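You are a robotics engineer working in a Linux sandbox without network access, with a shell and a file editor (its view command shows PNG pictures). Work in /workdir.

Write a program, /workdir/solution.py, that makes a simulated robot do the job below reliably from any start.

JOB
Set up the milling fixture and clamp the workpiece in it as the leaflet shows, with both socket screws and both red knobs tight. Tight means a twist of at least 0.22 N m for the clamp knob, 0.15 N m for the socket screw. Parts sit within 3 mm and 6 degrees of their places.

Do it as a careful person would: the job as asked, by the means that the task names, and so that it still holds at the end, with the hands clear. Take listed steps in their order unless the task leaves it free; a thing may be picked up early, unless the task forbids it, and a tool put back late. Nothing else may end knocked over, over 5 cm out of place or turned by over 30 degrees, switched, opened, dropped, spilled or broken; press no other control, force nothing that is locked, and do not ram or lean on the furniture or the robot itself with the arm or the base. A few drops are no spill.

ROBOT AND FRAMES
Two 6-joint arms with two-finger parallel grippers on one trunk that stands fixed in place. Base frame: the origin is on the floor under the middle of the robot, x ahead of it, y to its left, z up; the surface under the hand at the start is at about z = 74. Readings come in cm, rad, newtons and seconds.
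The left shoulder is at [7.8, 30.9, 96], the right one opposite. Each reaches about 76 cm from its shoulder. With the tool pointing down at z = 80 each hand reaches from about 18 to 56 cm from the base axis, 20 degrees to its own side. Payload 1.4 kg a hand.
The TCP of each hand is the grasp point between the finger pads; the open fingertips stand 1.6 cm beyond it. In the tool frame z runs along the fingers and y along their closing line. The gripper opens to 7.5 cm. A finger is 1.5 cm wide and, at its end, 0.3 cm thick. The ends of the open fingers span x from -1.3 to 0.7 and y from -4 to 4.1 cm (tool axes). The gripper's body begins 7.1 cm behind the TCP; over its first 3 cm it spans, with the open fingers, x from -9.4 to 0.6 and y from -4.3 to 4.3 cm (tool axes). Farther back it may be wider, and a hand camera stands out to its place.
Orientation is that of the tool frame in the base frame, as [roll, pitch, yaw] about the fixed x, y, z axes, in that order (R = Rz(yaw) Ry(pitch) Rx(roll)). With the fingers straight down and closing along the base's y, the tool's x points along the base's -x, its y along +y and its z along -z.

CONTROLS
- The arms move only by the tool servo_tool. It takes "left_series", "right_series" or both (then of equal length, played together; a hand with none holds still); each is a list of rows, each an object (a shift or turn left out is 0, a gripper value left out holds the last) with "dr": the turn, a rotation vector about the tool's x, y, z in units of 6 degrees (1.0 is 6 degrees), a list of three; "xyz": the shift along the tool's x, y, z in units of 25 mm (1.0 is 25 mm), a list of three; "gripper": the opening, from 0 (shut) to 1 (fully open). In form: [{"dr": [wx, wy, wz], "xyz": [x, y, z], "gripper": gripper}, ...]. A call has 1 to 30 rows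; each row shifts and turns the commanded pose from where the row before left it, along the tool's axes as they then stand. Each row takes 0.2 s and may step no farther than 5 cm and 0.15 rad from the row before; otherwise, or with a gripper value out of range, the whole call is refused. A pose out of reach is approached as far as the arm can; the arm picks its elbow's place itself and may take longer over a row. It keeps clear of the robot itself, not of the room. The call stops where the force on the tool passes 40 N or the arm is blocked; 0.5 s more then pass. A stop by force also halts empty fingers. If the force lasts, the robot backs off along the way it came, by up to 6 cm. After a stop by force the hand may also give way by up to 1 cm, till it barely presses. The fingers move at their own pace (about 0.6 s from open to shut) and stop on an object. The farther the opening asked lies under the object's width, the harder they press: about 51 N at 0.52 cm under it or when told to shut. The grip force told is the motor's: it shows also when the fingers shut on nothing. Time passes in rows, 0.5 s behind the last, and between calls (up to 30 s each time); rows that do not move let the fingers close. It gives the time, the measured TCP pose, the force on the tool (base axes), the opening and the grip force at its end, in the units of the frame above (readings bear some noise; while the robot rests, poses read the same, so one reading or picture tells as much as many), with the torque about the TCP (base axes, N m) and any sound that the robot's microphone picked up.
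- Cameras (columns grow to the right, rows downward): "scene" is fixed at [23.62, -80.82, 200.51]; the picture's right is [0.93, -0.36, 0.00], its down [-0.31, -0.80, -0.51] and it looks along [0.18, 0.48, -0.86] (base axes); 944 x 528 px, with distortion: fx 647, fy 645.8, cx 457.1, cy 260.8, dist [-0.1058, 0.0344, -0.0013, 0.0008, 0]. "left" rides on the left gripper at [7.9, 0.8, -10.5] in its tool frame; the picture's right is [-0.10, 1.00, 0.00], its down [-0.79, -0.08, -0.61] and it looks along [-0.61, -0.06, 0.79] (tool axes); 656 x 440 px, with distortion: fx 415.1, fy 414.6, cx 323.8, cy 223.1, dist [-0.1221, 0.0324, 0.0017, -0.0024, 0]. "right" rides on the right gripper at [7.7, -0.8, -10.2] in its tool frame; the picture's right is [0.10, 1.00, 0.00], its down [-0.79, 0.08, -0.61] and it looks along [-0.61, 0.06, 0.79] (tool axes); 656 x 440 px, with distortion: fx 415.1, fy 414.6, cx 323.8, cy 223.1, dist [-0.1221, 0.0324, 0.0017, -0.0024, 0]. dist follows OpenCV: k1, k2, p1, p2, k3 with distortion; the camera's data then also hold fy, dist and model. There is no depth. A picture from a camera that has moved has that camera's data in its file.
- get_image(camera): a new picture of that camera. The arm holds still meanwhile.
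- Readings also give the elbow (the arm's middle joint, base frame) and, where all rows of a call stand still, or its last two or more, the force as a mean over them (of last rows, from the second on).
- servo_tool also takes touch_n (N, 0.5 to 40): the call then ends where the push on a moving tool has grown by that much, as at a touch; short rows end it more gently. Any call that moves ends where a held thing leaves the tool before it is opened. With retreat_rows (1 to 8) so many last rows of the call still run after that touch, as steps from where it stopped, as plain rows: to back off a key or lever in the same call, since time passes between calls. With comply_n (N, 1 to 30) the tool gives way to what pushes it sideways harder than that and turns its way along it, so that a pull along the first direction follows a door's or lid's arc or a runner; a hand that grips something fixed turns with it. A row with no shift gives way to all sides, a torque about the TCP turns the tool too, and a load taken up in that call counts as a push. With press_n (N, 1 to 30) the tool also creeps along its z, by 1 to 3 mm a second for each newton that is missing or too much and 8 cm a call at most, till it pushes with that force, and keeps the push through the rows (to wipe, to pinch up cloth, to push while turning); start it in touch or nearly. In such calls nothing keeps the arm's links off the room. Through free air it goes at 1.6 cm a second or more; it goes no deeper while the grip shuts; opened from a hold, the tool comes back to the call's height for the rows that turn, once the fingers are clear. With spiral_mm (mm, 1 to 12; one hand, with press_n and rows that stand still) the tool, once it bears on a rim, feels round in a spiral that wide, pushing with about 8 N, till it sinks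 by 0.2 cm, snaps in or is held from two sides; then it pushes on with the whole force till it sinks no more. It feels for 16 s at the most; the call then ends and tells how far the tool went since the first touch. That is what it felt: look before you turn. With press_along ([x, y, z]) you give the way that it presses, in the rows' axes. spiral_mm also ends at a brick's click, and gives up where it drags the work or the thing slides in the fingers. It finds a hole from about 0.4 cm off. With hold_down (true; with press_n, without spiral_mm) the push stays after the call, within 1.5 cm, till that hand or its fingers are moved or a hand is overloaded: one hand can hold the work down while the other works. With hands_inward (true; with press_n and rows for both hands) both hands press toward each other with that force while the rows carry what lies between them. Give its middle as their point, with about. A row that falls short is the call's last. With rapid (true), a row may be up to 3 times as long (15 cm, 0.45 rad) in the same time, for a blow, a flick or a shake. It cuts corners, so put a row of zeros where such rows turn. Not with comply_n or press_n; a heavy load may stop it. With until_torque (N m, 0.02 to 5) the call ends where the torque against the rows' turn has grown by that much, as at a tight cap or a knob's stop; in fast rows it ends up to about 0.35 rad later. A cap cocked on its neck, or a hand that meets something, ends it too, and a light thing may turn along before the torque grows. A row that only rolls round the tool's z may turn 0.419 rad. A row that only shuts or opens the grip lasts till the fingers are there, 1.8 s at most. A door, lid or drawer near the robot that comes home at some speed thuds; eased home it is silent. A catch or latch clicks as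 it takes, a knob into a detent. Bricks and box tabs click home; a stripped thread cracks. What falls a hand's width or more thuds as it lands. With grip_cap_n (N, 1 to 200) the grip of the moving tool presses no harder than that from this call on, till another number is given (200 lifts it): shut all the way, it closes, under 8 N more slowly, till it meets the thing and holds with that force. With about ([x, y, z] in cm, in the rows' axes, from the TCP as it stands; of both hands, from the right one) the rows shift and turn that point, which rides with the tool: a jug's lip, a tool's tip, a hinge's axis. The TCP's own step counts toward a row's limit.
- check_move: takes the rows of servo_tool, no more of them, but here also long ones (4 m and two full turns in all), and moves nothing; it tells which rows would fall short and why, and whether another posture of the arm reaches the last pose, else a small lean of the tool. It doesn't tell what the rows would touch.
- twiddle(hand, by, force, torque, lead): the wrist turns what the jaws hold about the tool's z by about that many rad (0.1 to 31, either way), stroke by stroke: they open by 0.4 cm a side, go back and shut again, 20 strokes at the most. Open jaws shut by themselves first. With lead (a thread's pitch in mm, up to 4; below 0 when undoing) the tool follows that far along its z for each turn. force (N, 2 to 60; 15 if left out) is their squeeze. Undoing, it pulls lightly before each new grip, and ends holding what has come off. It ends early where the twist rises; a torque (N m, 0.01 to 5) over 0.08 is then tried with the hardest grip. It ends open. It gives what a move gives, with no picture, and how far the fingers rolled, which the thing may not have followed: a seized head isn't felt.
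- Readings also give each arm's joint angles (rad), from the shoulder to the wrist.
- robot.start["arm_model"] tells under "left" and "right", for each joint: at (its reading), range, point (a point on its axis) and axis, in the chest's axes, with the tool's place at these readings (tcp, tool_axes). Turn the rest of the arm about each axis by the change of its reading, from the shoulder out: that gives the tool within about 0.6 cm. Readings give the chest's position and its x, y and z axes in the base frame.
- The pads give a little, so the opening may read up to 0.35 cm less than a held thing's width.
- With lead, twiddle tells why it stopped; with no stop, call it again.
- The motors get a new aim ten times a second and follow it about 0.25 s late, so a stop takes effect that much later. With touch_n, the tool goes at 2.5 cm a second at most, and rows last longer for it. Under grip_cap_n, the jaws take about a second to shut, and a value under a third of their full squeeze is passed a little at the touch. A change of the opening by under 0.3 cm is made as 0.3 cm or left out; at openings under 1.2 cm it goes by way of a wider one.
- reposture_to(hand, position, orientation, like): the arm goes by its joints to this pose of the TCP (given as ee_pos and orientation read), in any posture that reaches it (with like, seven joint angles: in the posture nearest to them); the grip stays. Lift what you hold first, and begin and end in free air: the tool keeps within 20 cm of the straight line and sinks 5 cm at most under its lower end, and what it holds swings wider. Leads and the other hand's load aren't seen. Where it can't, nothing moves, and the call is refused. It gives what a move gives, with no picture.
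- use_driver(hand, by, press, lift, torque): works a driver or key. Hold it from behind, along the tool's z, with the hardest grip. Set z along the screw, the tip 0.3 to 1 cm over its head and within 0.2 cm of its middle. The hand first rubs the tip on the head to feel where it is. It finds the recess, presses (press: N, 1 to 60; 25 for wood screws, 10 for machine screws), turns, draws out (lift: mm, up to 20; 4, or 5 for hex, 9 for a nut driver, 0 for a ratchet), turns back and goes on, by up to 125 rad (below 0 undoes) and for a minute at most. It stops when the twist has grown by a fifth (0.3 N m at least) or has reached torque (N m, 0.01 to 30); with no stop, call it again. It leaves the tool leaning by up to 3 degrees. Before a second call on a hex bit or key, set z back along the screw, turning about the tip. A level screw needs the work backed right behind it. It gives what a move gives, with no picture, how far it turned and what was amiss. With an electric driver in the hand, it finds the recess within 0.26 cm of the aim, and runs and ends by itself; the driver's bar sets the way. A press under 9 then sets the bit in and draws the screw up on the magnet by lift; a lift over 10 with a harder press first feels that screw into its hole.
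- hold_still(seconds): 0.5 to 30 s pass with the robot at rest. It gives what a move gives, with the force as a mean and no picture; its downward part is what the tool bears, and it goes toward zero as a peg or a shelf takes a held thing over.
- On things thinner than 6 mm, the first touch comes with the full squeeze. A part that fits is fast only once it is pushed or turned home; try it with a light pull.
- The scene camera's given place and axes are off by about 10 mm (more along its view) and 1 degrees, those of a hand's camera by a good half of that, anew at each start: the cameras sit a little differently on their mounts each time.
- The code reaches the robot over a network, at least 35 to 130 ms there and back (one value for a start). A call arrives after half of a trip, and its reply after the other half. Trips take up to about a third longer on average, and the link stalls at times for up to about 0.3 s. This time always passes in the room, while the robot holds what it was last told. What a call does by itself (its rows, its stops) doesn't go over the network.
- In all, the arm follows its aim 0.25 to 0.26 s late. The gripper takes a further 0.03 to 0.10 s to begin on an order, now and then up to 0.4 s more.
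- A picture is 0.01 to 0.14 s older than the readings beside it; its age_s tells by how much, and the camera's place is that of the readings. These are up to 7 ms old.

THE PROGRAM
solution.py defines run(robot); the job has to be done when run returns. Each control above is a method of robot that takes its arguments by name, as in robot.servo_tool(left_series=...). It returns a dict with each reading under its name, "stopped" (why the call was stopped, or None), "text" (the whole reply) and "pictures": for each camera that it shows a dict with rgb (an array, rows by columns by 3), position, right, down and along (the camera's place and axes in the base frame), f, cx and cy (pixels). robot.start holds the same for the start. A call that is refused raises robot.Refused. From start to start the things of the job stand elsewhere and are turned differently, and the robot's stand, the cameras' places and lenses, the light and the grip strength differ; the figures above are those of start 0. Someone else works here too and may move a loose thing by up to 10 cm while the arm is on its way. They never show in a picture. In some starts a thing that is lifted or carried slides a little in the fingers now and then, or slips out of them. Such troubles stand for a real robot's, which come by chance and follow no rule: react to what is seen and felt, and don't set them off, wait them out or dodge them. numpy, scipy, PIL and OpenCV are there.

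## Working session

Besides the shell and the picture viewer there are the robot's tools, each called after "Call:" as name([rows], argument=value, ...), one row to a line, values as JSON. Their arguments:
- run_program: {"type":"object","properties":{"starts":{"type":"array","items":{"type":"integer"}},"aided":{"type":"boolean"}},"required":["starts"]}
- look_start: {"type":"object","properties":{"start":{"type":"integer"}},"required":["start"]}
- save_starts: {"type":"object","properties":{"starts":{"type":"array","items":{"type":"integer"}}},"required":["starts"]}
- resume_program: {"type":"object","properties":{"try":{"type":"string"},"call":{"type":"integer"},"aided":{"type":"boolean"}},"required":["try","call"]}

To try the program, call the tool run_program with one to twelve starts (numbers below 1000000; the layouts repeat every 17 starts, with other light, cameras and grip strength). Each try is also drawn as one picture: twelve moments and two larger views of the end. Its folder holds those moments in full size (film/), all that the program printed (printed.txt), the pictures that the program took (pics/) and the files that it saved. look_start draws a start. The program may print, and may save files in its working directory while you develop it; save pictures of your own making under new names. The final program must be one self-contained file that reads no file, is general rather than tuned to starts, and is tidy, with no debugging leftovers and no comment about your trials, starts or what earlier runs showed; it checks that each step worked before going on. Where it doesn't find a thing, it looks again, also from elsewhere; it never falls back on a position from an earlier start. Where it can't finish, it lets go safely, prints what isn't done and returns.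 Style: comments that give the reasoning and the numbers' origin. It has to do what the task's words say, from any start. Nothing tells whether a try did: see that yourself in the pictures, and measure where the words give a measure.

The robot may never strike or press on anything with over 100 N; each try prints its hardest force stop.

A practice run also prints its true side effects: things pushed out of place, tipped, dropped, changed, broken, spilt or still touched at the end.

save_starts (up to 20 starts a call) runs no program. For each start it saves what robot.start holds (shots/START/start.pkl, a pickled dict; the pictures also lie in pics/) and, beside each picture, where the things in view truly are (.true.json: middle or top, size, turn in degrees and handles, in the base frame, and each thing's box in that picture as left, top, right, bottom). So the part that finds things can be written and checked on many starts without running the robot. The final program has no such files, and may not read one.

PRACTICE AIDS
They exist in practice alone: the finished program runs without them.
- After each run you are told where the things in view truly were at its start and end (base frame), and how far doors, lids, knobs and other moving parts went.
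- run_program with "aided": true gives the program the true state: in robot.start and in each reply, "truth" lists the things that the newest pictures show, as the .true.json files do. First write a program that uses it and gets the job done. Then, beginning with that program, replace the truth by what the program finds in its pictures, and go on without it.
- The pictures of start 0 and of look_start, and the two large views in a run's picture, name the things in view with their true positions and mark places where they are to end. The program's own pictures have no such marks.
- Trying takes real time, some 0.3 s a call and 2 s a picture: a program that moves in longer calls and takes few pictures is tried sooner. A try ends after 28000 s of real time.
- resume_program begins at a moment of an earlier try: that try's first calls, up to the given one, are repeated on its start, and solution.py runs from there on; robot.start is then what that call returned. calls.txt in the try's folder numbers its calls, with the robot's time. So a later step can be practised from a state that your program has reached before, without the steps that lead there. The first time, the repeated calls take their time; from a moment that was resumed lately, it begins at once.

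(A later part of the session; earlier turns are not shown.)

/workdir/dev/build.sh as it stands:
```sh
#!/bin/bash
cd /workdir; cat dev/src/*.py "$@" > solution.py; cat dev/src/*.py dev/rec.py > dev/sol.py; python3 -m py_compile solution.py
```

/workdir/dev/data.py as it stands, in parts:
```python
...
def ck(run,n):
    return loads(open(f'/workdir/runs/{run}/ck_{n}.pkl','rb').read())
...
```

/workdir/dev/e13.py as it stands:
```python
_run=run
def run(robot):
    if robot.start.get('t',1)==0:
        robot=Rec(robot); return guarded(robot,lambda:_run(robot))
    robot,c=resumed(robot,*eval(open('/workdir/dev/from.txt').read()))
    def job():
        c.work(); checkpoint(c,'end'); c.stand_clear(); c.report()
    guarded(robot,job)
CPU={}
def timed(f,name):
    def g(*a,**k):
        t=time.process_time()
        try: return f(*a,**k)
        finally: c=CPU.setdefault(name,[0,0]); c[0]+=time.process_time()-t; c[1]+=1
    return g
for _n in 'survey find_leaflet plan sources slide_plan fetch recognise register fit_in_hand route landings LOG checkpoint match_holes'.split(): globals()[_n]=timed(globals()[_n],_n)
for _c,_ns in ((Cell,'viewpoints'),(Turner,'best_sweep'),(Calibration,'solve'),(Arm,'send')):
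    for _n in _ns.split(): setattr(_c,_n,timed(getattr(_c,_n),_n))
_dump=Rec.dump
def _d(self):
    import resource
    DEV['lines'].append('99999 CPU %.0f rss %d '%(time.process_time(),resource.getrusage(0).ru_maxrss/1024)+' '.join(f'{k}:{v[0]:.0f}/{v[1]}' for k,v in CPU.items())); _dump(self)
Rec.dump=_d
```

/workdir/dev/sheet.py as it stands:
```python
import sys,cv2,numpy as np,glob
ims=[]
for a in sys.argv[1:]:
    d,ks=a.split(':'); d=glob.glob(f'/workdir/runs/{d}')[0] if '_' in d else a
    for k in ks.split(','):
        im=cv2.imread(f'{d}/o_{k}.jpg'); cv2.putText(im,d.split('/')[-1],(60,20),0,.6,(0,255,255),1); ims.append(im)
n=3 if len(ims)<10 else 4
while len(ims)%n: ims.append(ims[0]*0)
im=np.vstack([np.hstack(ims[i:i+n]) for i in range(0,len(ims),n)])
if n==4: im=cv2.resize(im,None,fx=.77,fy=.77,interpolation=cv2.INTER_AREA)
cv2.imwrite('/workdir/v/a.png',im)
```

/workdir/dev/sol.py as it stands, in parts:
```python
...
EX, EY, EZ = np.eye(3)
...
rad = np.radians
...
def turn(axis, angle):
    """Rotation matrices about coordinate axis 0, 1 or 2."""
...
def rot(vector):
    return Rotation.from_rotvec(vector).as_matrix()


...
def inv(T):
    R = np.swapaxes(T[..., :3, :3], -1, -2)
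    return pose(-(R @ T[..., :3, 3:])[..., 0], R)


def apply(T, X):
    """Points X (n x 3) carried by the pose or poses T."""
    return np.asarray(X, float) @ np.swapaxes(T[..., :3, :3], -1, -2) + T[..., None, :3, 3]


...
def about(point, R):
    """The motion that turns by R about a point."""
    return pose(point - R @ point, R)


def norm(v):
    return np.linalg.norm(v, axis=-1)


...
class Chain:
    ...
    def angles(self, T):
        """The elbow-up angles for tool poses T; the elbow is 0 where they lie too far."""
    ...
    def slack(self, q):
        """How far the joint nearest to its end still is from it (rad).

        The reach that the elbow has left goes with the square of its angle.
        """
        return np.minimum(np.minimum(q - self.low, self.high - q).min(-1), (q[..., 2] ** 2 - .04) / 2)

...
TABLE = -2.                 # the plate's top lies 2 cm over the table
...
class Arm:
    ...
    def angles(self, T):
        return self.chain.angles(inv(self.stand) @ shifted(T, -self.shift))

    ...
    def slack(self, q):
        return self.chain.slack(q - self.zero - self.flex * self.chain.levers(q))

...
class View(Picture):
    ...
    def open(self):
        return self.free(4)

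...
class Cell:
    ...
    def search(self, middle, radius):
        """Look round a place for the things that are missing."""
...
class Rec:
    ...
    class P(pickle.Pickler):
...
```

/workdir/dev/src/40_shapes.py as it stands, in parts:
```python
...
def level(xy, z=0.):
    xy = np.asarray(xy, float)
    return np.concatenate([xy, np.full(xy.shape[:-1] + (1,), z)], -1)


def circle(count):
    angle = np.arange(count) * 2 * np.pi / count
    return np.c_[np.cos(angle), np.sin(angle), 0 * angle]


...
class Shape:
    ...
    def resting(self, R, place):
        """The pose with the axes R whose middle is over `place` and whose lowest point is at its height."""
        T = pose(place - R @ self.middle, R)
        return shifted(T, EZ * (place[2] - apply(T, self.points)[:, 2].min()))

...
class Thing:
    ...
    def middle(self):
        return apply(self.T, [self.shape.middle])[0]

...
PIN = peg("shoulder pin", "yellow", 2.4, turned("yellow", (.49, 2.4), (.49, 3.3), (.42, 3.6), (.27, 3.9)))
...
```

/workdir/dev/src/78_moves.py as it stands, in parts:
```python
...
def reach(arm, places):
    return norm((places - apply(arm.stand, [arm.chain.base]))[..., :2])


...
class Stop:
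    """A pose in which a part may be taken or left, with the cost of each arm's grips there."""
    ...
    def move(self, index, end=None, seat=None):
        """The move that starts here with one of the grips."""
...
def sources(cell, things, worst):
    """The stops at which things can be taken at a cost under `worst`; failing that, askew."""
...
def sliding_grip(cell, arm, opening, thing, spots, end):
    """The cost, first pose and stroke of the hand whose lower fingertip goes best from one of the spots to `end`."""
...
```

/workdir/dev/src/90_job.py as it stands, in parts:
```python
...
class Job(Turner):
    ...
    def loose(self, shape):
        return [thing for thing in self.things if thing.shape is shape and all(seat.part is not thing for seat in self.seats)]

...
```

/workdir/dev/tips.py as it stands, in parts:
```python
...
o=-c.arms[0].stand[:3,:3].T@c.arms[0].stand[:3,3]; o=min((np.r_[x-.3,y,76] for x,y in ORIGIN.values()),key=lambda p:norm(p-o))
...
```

```bash
cd /workdir; dev/build.sh dev/rec.py dev/e13.py; cat > dev/t36.py <<'E'
from data import *
c=ck('039_start48',884)
t=c.loose(PIN)[0]; print(t.middle,[reach(a,t.middle) for a in c.arms],[ (o.shape.name,o.middle.round()) for o in c.things if norm(o.middle-t.middle)<14])
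for worst in (7,np.inf):
    st=sources(c,[t],worst); print(worst,len(st))
    for s in st:
        print(' axis',s.T[:3,2],np.isfinite(s.costs).sum())
        for i in (s.costs+s.own).argsort()[:min(3,np.isfinite(s.costs).sum())]:
            m=s.move(i); T=m.start@m.grip; q=m.arm.angles(T)
            print('   ',m.arm.side,m.width,'cost %.1f own %.1f'%(s.costs[i],s.own[i]),'anchor',apply(inv(T),[t.T[:3,3]+EZ*(2.9 if m.width==1 else 1.8)])[0],'q',q,'slack %.3f'%m.arm.slack(q),'ytilt %.2f'%T[2,1])
E
python3 dev/t36.py; python3 dev/tips.py 039_start48 885 897 pin | cut -c1-150; python3 dev/sheet.py 039_start48:25,26,31
```

```text
[20.48  6.94 -0.05] [array([72.44]), array([73.02])] [('shoulder pin', array([20.,  7., -0.])), ('socket screw', array([7., 6., 1.])), ('tooling ball', array([15.,  1.,  0.]))]
7 0
inf 3
 axis [-0.38  0.22  0.9 ] 1
    right 1 cost 8.4 own 4.7 anchor [-0.42 -0.41  1.51] q [0.37 1.47 0.34 0.37 0.34 0.75] slack 0.043 ytilt -0.43
 axis [-0.43  0.    0.9 ] 1
    right 1 cost 12.2 own 4.7 anchor [-0.59 -0.36  1.66] q [0.36 1.47 0.34 0.37 0.36 0.68] slack 0.043 ytilt -0.38
 axis [-0.22 -0.38  0.9 ] 2
    left 1 cost 11.5 own 4.6 anchor [0.63 0.4  1.39] q [-0.46  1.45  0.42  0.21 -0.07 -0.52] slack 0.065 ytilt 0.42
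    left 1 cost 13.4 own 4.5 anchor [0.63 0.4  1.24] q [-0.46  1.46  0.39  0.22 -0.07 -0.52] slack 0.055 ytilt 0.42
885 r 1 [2.62 3.89 4.86] low 4.24 [ -1 -32  -6  13  13   7] F -0.2 2.46 [1.5 3.8 0.7]165/0 [20.5  7.  -0.1]-116/0 
886 r 12 [20.6   6.88  8.48] low 7.26 [ -6  29   9 -23  15  14] F 0.5 2.46 [1.5 3.8 0.7]165/0 [20.5  7.  -0.1]-116/0 
887 r 10 [20.07  6.6   5.66] low 4.45 [ -6  46 -11  -1 -17   2] F 1.4 2.46 [1.5 3.8 0.7]165/0 [20.5  7.  -0.1]-116/0 
890 r 13 [19.88  6.45  0.24] low -0.95 [ -6  30 -23 -21  19 -15] F 0.6 2.46 [20.5  7.  -0.1]-116/0 
891 r 4 [20.11  6.48  0.48] low -0.72 [ -5 -64  11 -10   5  -5] F -1.1 2.46 [20.5  7.  -0.1]-116/0 
892 r 3 [20.36  6.54  1.45] low 0.24 [ -5 -51 -14  -3   9  -7] F -2.0 2.46 [20.5  7.  -0.1]-116/0 
893 r 3 [20.35  6.89  1.73] low 0.53 [ -5 -21 -12 -24  19 -12] F -0.8 2.46 [20.5  7.  -0.1]-116/0 
894 r 9 [20.01  6.77  0.22] low -0.96 [ -5  34 -16   1   5  -6] F 2.0 2.46 [20.4  7.1  0. ]-116/2 
895 r 1 [20.    6.76  0.04] low -0.64 [ -5  29 -12   2   5  -5] F 0.8 0.0 [22.2 10.8 -1.2]155/90 
896 r 1 [20.    6.76  0.04] low -0.95 [ -5  29 -12   2   5  -5] F 1.5 1.5 [22.2 10.8 -1.2]155/90 
897 r 1 [20.01  6.75  0.02] low -1.15 [ -5  28 -10   1   5  -5] F 1.0 2.39 [22.2 10.8 -1.2]155/90 
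```

View /workdir/v/a.png

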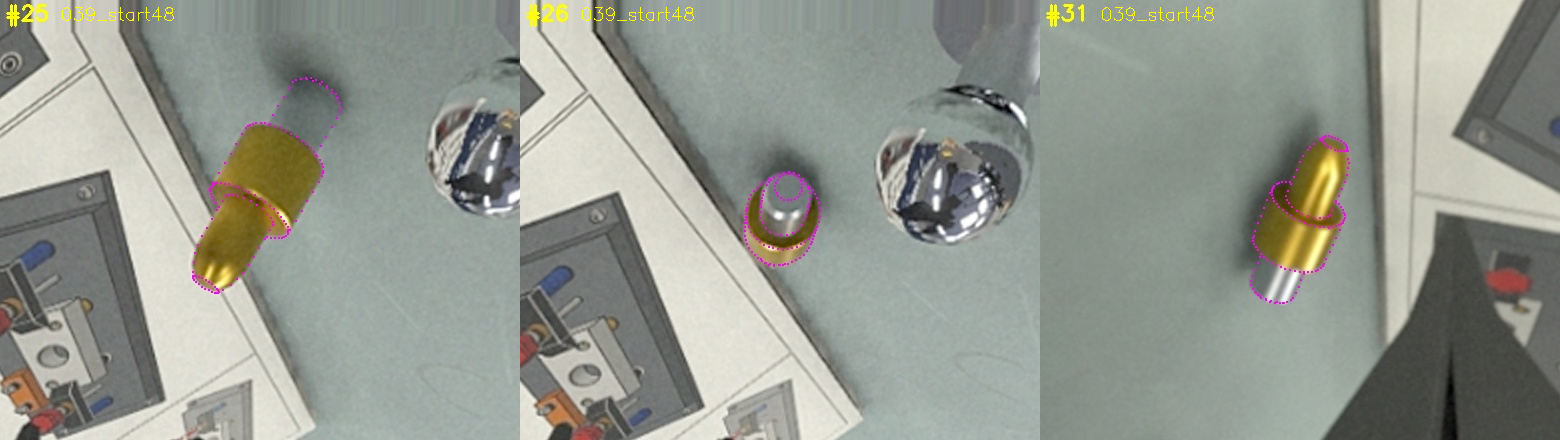

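```bash
cd /workdir; cat > dev/t37.py <<'E'
from data import *
import time
c=ck('039_start48',884)
t=c.loose(PIN)[0]; P=t.middle.copy(); T0=t.T
for ang in range(120,271,15):
    way=np.array([np.cos(rad(ang)),np.sin(rad(ang)),0]); out=[]
    for arm in c.arms:
        for opening in (0,):
            spots=level(P[:2],1.1)-np.outer([1,1.4],way)
            cost,tool,stroke=sliding_grip(c,arm,opening,t,spots,spots[0]+3*way)
            out.append('%s %.1f lean %.0f slack %.2f'%(arm.side[0],cost,np.degrees(np.arccos(-tool[2,2])),arm.slack(arm.angles(tool))) if np.isfinite(cost) else '-')
    t.T=PIN.resting(turn(2,rad(ang))@PIN.rests[1],level(P[:2]+2.4*way[:2],TABLE))
    st=sources(c,[t],np.inf); s=[('%.1f'%(x.costs+x.own).min(), np.isfinite(x.costs).sum(), norm(x.T-t.T).max()>.01) for x in st]
    t.T=T0
    print(ang,out,'then',s)
E
python3 dev/t37.py
```

```text
120 ['r 1.9 lean 58 slack 0.16', 'l 4.8 lean 62 slack 0.06'] then []
135 ['r 2.3 lean 58 slack 0.13', '-'] then []
150 ['r 2.9 lean 62 slack 0.12', '-'] then []
165 ['r 4.1 lean 62 slack 0.08', '-'] then []
180 ['r 4.9 lean 62 slack 0.08', 'l 5.1 lean 62 slack 0.06'] then []
195 ['-', 'l 3.4 lean 62 slack 0.11'] then []
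210 ['-', 'l 2.7 lean 62 slack 0.13'] then []
225 ['r 6.1 lean 62 slack 0.04', 'l 2.4 lean 62 slack 0.16'] then []
240 ['r 3.9 lean 58 slack 0.09', 'l 2.1 lean 58 slack 0.12'] then []
255 ['r 2.7 lean 62 slack 0.13', 'l 2.2 lean 58 slack 0.15'] then []
270 ['r 2.1 lean 58 slack 0.13', 'l 2.3 lean 62 slack 0.24'] then []
```

```bash
cd /workdir; cat > dev/t38.py <<'E'
from data import *
c=ck('039_start48',884)
t=c.loose(PIN)[0]
for skew,gape in ((.45,1.8),(.6,2.2),(.8,2.8)):
    sol.ASKEW=skew; sol.TAKE_GAPE=gape; out=[]
    for axis in circle(12):
        s=Stop(c,PIN,about(t.middle,rot(skew*axis))@t.T,t)
        for i in (s.costs+s.own).argsort()[:min(2,np.isfinite(s.costs).sum())]:
            m=s.move(i); T=m.start@m.grip; q=m.arm.angles(T)
            if m.width<3: out.append((s.costs[i]+s.own[i],m.arm.side,m.width,'%.1f'%s.own[i],'axis',s.T[:3,2],'collar/top in tool',apply(inv(T),t.T[:3,3]+np.outer([1.8,2.9],EZ)).ravel(),'slack %.2f'%m.arm.slack(q),'y_z %.2f'%T[2,1],'lean %.0f'%np.degrees(np.arccos(-T[2,2]))))
    print(skew)
    for o in sorted(out,key=lambda o:o[0])[:4]: print('  %.1f'%o[0],*o[1:])
E
python3 dev/t38.py
```

```text
0.45
  13.1 right 1 4.7 axis [-0.38  0.22  0.9 ] collar/top in tool [ 0.38  0.07  2.09 -0.42 -0.41  1.51] slack 0.04 y_z -0.43 lean 58
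  16.0 left 1 4.6 axis [-0.22 -0.38  0.9 ] collar/top in tool [ 1.48 -0.06  1.91  0.63  0.4   1.39] slack 0.07 y_z 0.42 lean 62
  16.9 right 1 4.7 axis [-0.43  0.    0.9 ] collar/top in tool [ 0.25  0.06  2.23 -0.59 -0.36  1.66] slack 0.04 y_z -0.38 lean 58
  17.9 left 1 4.5 axis [-0.22 -0.38  0.9 ] collar/top in tool [ 1.48 -0.06  1.76  0.63  0.4   1.24] slack 0.05 y_z 0.42 lean 62
0.6
0.8
```

```bash
cd /workdir; python3 - <<'E'
import re,glob
for f in sorted(glob.glob('runs/03[579]_*/dev.txt')):
    L=open(f).read().split('\n')
    for i,l in enumerate(L):
        m=re.search(r'sight (.*?) (left|right) (cost ([\d.]+) r(\d)|fetch|slide [\d.]+) lean (\d+)',l)
        if m and 'screw' not in l and int(m[6])>=47:
            t=re.search(r' t(\d+) #',l); nxt=L[i+1]
            g=re.search(r'miss (\[.*\]) opening ([\d.]+)',nxt)
            print(f[5:8],f[14:16],m[1][-6:],m[3],'lean',m[6],'t',t and t[1],(re.sub(r' +',' ',g[1]),g[2]) if g else nxt[12:24].strip())
E
```

```text
037 46 kpiece slide 37.7 lean 57 t 0 TROUBLE a pl
037 46 kpiece slide 37.7 lean 58 t 0 pressed [
039 48 er pin cost 18.6 r0 lean 58 t 0 ('[0.28 0.22 0.08]', '0.00')
039 48 er pin cost 18.9 r0 lean 58 t 90 sight should
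039 48 er pin slide 35.4 lean 58 t 90 TROUBLE a pl
039 48 er pin slide 35.4 lean 58 t 90 TROUBLE a pl
039 48 er pin slide 35.4 lean 59 t 90 sight should
039 48 er pin slide 35.0 lean 59 t 90 pressed [-
039 48 er pin slide 36.6 lean 58 t 90 pressed [-
039 48 er pin slide 45.8 lean 63 t 90 TROUBLE a pl
039 48 er pin slide 45.8 lean 62 t 90 pressed [
039 50 p knob slide 22.5 lean 48 t 0 pressed [
039 50 p knob cost 13.9 r0 lean 54 t 0 ('[ 0.36 -0.06 0.07]', '3.42')
039 54 l post cost 8.7 r0 lean 48 t 0 ('[0.13 0.13 0.16]', '1.50')
039 54 kpiece slide 34.4 lean 50 t 0 pressed [
039 54 kpiece slide 30.6 lean 64 t 0 pressed [
039 54 kpiece slide 17.3 lean 47 t 0 pressed [
```

```bash
cd /workdir; wc -l dev/src/*; cat dev/build.sh; cat dev/from.txt
```

```text
   111 dev/src/00_head.py
    99 dev/src/10_chain.py
   253 dev/src/20_arm.py
   176 dev/src/30_view.py
   238 dev/src/40_shapes.py
   146 dev/src/50_calib.py
   219 dev/src/55_fit.py
   136 dev/src/60_find.py
    76 dev/src/70_plan.py
   133 dev/src/72_grips.py
   213 dev/src/75_cell.py
   268 dev/src/78_moves.py
   352 dev/src/80_hands.py
   125 dev/src/85_turn.py
   172 dev/src/90_job.py
  2717 total
#!/bin/bash
cd /workdir; cat dev/src/*.py "$@" > solution.py; cat dev/src/*.py dev/rec.py > dev/sol.py; python3 -m py_compile solution.pycat: dev/from.txt: No such file or directory
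```

```bash
cd /workdir; cat dev/src/78_moves*
```

```text
# --------------------------------------------------------------------------- planning a part's way to its seat

TAKE_GAPE, LEAVE_GAPE = 1.4, .7     # how much wider than the part the fingers are, coming and going
RELAY_COST = 6.


def hover(shape, T):
    """How far over its grip the hand looks at a part: with the fingertips well over its top."""
    return max(3.5, np.ptp(apply(T, shape.points)[:, 2]) + 1.2)


def toll(shape, T):
    """The cost of putting a part down: on a narrow foot it is easily knocked over."""
    up = T[..., 2, 2]
    return RELAY_COST + 3 * (up > .9) * (shape.pieces[0].half[0] < .6) + 5 * (abs(up) > .9) * (shape is SCREW)


def reach(arm, places):
    return norm((places - apply(arm.stand, [arm.chain.base]))[..., :2])


class Move:
    """An arm brings a thing from the pose `start` to `end`, which may be a seat's.

    `grip` is the tool's pose in the thing's frame, `width` the thing's between the fingers.
    """

    def __init__(self, thing, start, arm, grip, width, end, seat=None):
        self.thing, self.start, self.end, self.seat = thing, start, end, seat
        self.arm, self.grip, self.width = arm, grip, width


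class Slide(Move):
    """A fingertip slides a thing by a `stroke` over the table, its aim `press` cm too low."""

    def __init__(self, thing, arm, tool, opening, end, stroke, press):
        super().__init__(thing, thing.T, arm, inv(thing.T) @ tool, opening, end)
        self.stroke, self.press = stroke, press


class Stop:
    """A pose in which a part may be taken or left, with the cost of each arm's grips there."""

    def __init__(self, cell, shape, T, thing=None, seat=None):
        self.cell, self.shape, self.T, self.thing, self.seat = cell, shape, T, thing, seat
        self.own = np.concatenate([grips.costs for _ in cell.arms for grips in GRIPS[shape]])
        self.rate(bool(thing or seat))

    def rate(self, exactly, without=()):
        gape, rises = TAKE_GAPE, np.array([0, .7, 1]) * hover(self.shape, self.T)
        if self.seat:
            gape, rises = LEAVE_GAPE, np.linspace(0, self.seat.entry - self.T[2, 3] + 1, 3)
        rated = [stances(arm, grips, self.T, gape, self.cell.obstacles(arm, (self.thing, *without)) if exactly else None, rises)
                 for arm in self.cell.arms for grips in GRIPS[self.shape]]
        self.costs, self.twins = map(np.concatenate, zip(*rated))
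        self.exact = exactly

    def move(self, index, end=None, seat=None):
        """The move that starts here with one of the grips."""
        start = self.twins[index]
        for arm, grips in itertools.product(self.cell.arms, GRIPS[self.shape]):
            if index < len(grips.poses):
                return Move(self.thing, start, arm, grips.poses[index], grips.width, end, seat)
            index -= len(grips.poses)


def sources(cell, things, worst):
    """The stops at which things can be taken at a cost under `worst`; failing that, askew."""
    def usable(stops):
        for stop in stops:
            stop.costs[stop.costs > worst] = np.inf
        return [stop for stop in stops if np.isfinite(stop.costs).any()]

    return (usable([Stop(cell, thing.shape, thing.T, thing) for thing in things])
            or usable([Stop(cell, thing.shape, about(thing.middle, rot(ASKEW * axis)) @ thing.T, thing)
                       for thing in things if not thing.shape.folds and thing.shape is not WASHER
                       for axis in (circle(12) if abs(thing.T[2, 2]) > .9 else (.7 * EZ, -.7 * EZ))]))


def table_spots(cell, shape, step, without=()):
    """Places on the table that have room for a shape, and how much (up to 5 cm)."""
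    spots = corners(np.arange(-16, 18, step), np.arange(-50, 51, step), [TABLE])
    room = np.min([thing.distance(spots + .5 * EZ) for thing in cell.obstacles(cell.arms[0], without)], 0) - shape.radius
    rolling = (spots[:, 0] - (TABLE_MIDDLE - TABLE_HALF)[0]) / 2 - 2 if shape not in FLAT else np.inf      # toward the table's edge
    return spots[room > 1], np.minimum(np.minimum(room, rolling), 5)[room > 1]


def awkwardness(arm, places):
    """At about 39 cm from its shoulder a hand can lean the most ways."""
    return .25 * np.maximum(abs(reach(arm, places) - 39), 3)


def relay_spots(cell, shape):
    """Roomy places on the table: one handy for each arm, and two for both."""
    spots, room = table_spots(cell, shape, 1.)
    awkward, chosen = [awkwardness(arm, spots) for arm in cell.arms], []
    for bother in (*awkward, np.maximum(*awkward), np.maximum(*awkward)):
        chosen.append(spots[(room - bother).argmax()])
        room[norm(spots - chosen[-1]) < 5] = -np.inf
    return chosen


def plan(cell, seat, starts):
    """The first move of the cheapest way from one of the stops to a seat, or None.

    Where no single grip suits both ends, the part is put down in between, up to three times:
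    for the other arm, or to be turned. Those stops are rated roughly until a plan uses them.
    """
    shape = seat.shape
    goal, relays = Stop(cell, shape, seat.at(seat.lowest), starts[0].thing, seat), []
    if min((start.costs + goal.own + goal.costs).min() for start in starts) > RELAY_COST + 7:
        relays = [Stop(cell, shape, shape.resting(R, spot)) for spot in relay_spots(cell, shape) for R in shape.attitudes(15)]
    stops = [goal] + relays
    tolls = np.array([0] + [toll(shape, stop.T) for stop in relays])
    while True:
        costs = np.array([stop.costs for stop in stops])
        onward, after = np.r_[0, np.full(len(relays), np.inf)], np.zeros(len(stops), int)
        for _ in range(4):
            leave = costs + (tolls + onward)[:, None]       # the cost from leaving it there with each grip
            where, rest = leave.argmin(0), leave.min(0) + goal.own
            grip = (costs + rest).argmin(1)
            onward[1:], after[1:] = (costs + rest).min(1)[1:], where[grip][1:]
        start = min(starts, key=lambda start: (start.costs + rest).min())
        index = (start.costs + rest).argmin()
        if np.isinf(start.costs[index] + rest[index]):
            return None
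        chain = [where[index]]
        while chain[-1] and len(chain) < 5:
            chain.append(after[chain[-1]])
        rough = [stops[k] for k in chain if not stops[k].exact]
        if not rough:
            DEV['plan'] = f'cost {start.costs[index] + rest[index]:.1f} r{len(chain) - 1}'
            return start.move(index, stops[chain[0]].twins[index], stops[chain[0]].seat)
        for stop in rough:
            stop.rate(True, [start.thing])


def landings(cell, move):
    """Poses on the table in which a move's part can be left, held as it is; the best first, with their costs."""
    arm, shape = move.arm, move.thing.shape
    spots, room = table_spots(cell, shape, 3., [move.thing])
    # A screw taken from its head can't be laid quite flat; it falls the last 24 degrees.
    rests = shape.rests + [turn(1, rad(105))] * (shape is SCREW and move.start[2, 2] < -.9)
    lying = np.concatenate([twins(shape, shape.resting(R, np.zeros(3))) for R in shape.attitudes(15, rests)])
    ends = shifted(lying, spots[:, None])
    tools = ends @ move.grip
    slack = np.minimum(*(arm.slack(arm.angles(shifted(tools, rise * EZ))) for rise in (0, hover(shape, lying[0]))))
    cost = ((np.min([awkwardness(either, spots) for either in cell.arms], 0) - room)[:, None] + toll(shape, lying)
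            + np.where((slack > .04) & (tools[..., 2, 2] < -.3), .12 / np.maximum(slack, .04), np.inf))
    best = cost.ravel().argsort()[:min(np.isfinite(cost).sum(), 1500)]
    if not len(best):
        return []
    ends, tools = ends.reshape(-1, 4, 4)[best], tools.reshape(-1, 4, 4)[best]
    balls, things = hand_balls(min(move.width + TAKE_GAPE, FULL_OPENING), move.width), cell.obstacles(arm, [move.thing])
    cost = cost.ravel()[best] + np.maximum(*(cramp(arm, shifted(tools, rise * EZ), balls, things) for rise in (.2, 2.5)))
    return [(cost[k], ends[k]) for k in cost.argsort() if np.isfinite(cost[k])]


def fetch(cell, starts):
    """A move that only brings a part to a handier place on the table, or None."""
    options = []
    for start in starts:
        costs = start.costs + start.own
        count = min(np.isfinite(costs).sum(), 120)
        for index in costs.argsort()[:count:count // 8 + 1]:
            move = start.move(index)
            for cost, move.end in landings(cell, move)[:1]:
                options.append((cost + costs[index], move))
    DEV['plan'] = 'fetch'
    return min(options, key=lambda option: option[0], default=(0, None))[1]


def remoteness(cell, shape, T, things):
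    """A rating of how hard a part is to get at, which also holds where it can't be gripped.

    It counts how far out the wrist has to be, with the hand leaning up to 50 degrees, and
    how deep other things stand in the cone that the leaning hand fills.
    """
    tools = np.concatenate([(twins(shape, T)[:, None] @ grips.poses[::7]).reshape(-1, 4, 4) for grips in GRIPS[shape]])
    awry = np.maximum(tools[:, 2, 2] + .64, abs(tools[:, 2, 1]) - .1)
    wrists = apply(tools[awry <= max(awry.min(), 0)], [[0, 0, -20]])
    far, arm = min(((reach(arm, wrists).min(), arm) for arm in cell.arms), key=lambda x: x[0])
    back, lengths = unit(level(apply(arm.stand, [arm.chain.base])[0, :2] - T[:2, 3])), np.arange(4, 17, 2)
    cone = T[:3, 3] + np.outer(lengths, unit(back + EZ))
    return .4 * max(far, 38) - clearance(cone[None], .5 * lengths, things, -np.inf, 0)[0]


def dragged(thing, point, way, facing=None):
    """A thing's poses, cm by cm, while a point of it is taken straight along `way`.

    The table's friction acts near its rim, so it swings round like a trailer. On a side
    with the inward normal `facing`, a finger slips once its push slants by 35 degrees.
    """
    poses = [thing.T]
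    for travelled in range(14):
        lever = level((point + travelled * way - apply(poses[-1], [thing.shape.middle])[0])[:2])
        swing = np.cross(lever, way)[2] / ((.8 * thing.shape.radius) ** 2 + lever @ lever)
        if facing is not None:
            if unit(way - swing * np.cross(EZ, lever)) @ facing < .82:
                break
            facing = turn(2, swing) @ facing
        poses.append(shifted(about(point + travelled * way, turn(2, swing)) @ poses[-1], way))
    return poses


def shoves(thing):
    """Ways to slide a thing: price, spots for the fingertips, direction, pressure (cm) and the thing's poses.

    Pushing from behind is the surest. What is too far for that is hooked by its largest hole; so far
    out, the arm presses with only 1 to 2 N for each cm that its aim lies too low.
    """
    shape, points = thing.shape, apply(thing.T, thing.shape.points)
    sides = ConvexHull(points[:, :2]).equations
    for way in circle(24):
        for x, y, radius in shape.holes[:1] if shape in FLAT else ():
            point = apply(thing.T, [[x, y, shape.height]]) + max(radius - .8, 0) * way
            yield 3, point, way, 5 if shape is WORKPIECE else 2.2, dragged(thing, point[0], way)
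        across = np.cross(EZ, way)
        for share in (-.6, 0, .6) if shape.radius > 3 else (0,):
            start = level(thing.middle[:2], TABLE) + share * ((points - thing.middle) @ across).max() * across
            slopes = np.minimum(sides[:, :2] @ way[:2], -1e-9)
            depths = np.where(slopes < -1e-6, -sides @ [*start[:2], 1] / slopes, -np.inf)
            point, facing = start + depths.max() * way, -level(sides[depths.argmax(), :2])
            yield 0, point - np.outer([1, 1.7, 2.5], way), way, 0, dragged(thing, point, way, facing if shape.radius > 3 else None)


def sliding_grip(cell, arm, opening, thing, spots, end):
    """The cost, first pose and stroke of the hand whose lower fingertip goes best from one of the spots to `end`."""
    outward = thing.middle - apply(arm.stand, [arm.chain.base])[0]
    R = attitude(*corners(np.arctan2(outward[1], outward[0]) + rad(np.arange(-48, 49, 12)),
                          rad(np.r_[0:30:10, 30:66:4]), rad(np.arange(-120, 121, 15))).T)
    tools, strokes = pose(spots[:, None] - lowest_corner(R, opening), R).reshape(-1, 4, 4), np.repeat(end - spots, len(R), 0)
    shares = np.linspace(1, 0, int(norm(strokes).max() / 2.5) + 2, endpoint=False)
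    stages = [shifted(tools, .2 * EZ + step) for step in (0, hover(thing.shape, thing.T) * EZ, *np.multiply.outer(shares, strokes))]
    slack = np.min([arm.slack(arm.angles(stage)) for stage in stages], 0)
    cost = .5 * norm(strokes) - .5 * norm(strokes[0]) + 2 + 2 * tools[:, 2, 2] + np.where(slack > .02, .08 / np.maximum(slack, .02), np.inf)
    for k, stage in enumerate(stages):
        if (open := np.isfinite(cost)).any():
            cost[open] += cramp(arm, stage[open], hand_balls(opening), cell.obstacles(arm, [thing] * (k > 1))) * 2 / len(stages)
    return cost.min(), tools[cost.argmin()], strokes[cost.argmin()]


def slide_plan(cell, thing):
    """A move that slides or turns a part on the table so that it is easier to take, or None."""
    shape, things, options = thing.shape, cell.obstacles(cell.arms[0], [thing]), []
    for price, spots, way, press, poses in shoves(thing):
        X = apply(np.array(poses), shape.skin[::3])
        room = np.minimum(clearance(X, np.zeros(X.shape[1]), things, -np.inf, 4), (TABLE_HALF - abs(X[..., :2] - TABLE_MIDDLE)).min((1, 2)) - 5)
        free = np.cumprod(room >= min(room[0] - .2, 1.2)).sum() - 1
        lengths = (8, 14) if press else (3, 6, 9, 14)        # a hook needs some way to take hold
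        for length in {min(length, free) for length in lengths if free >= lengths[0]}:
            been = sum(norm(gap(poses[length], T) * [1, 1, 0, 8, 8, 8]) < 3 for T in cell.slid_from)
            rating = price + remoteness(cell, shape, poses[length], things) - .4 * room[length] + .05 * length + 3 * been
            options.append((rating, spots, spots[0] + (length + .5) * way, press, poses[length]))
    moves = []
    for rating, spots, end, press, T in sorted(options, key=lambda option: option[0]):
        if len(moves) > 25 or any(total < rating + 3 for total, _ in moves):
            break
        for arm in cell.arms:
            # An open finger reaches round a tall thing, beside the hand; a hook takes the shut ones.
            for opening in (0,) if press else (0, FULL_OPENING):
                cost, tool, stroke = sliding_grip(cell, arm, opening, thing, spots, end)
                if np.isfinite(cost):
                    ease = min(Stop(cell, shape, T, thing).costs.min(), 10)
                    moves.append((rating + cost + ease + 2 * bool(opening), Slide(thing, arm, tool, opening, T, stroke, press)))
                    break
    DEV['plan'] = 'slide %.1f' % min([m[0] for m in moves], default=0)
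    return min(moves, key=lambda option: option[0], default=(0, None))[1]
```

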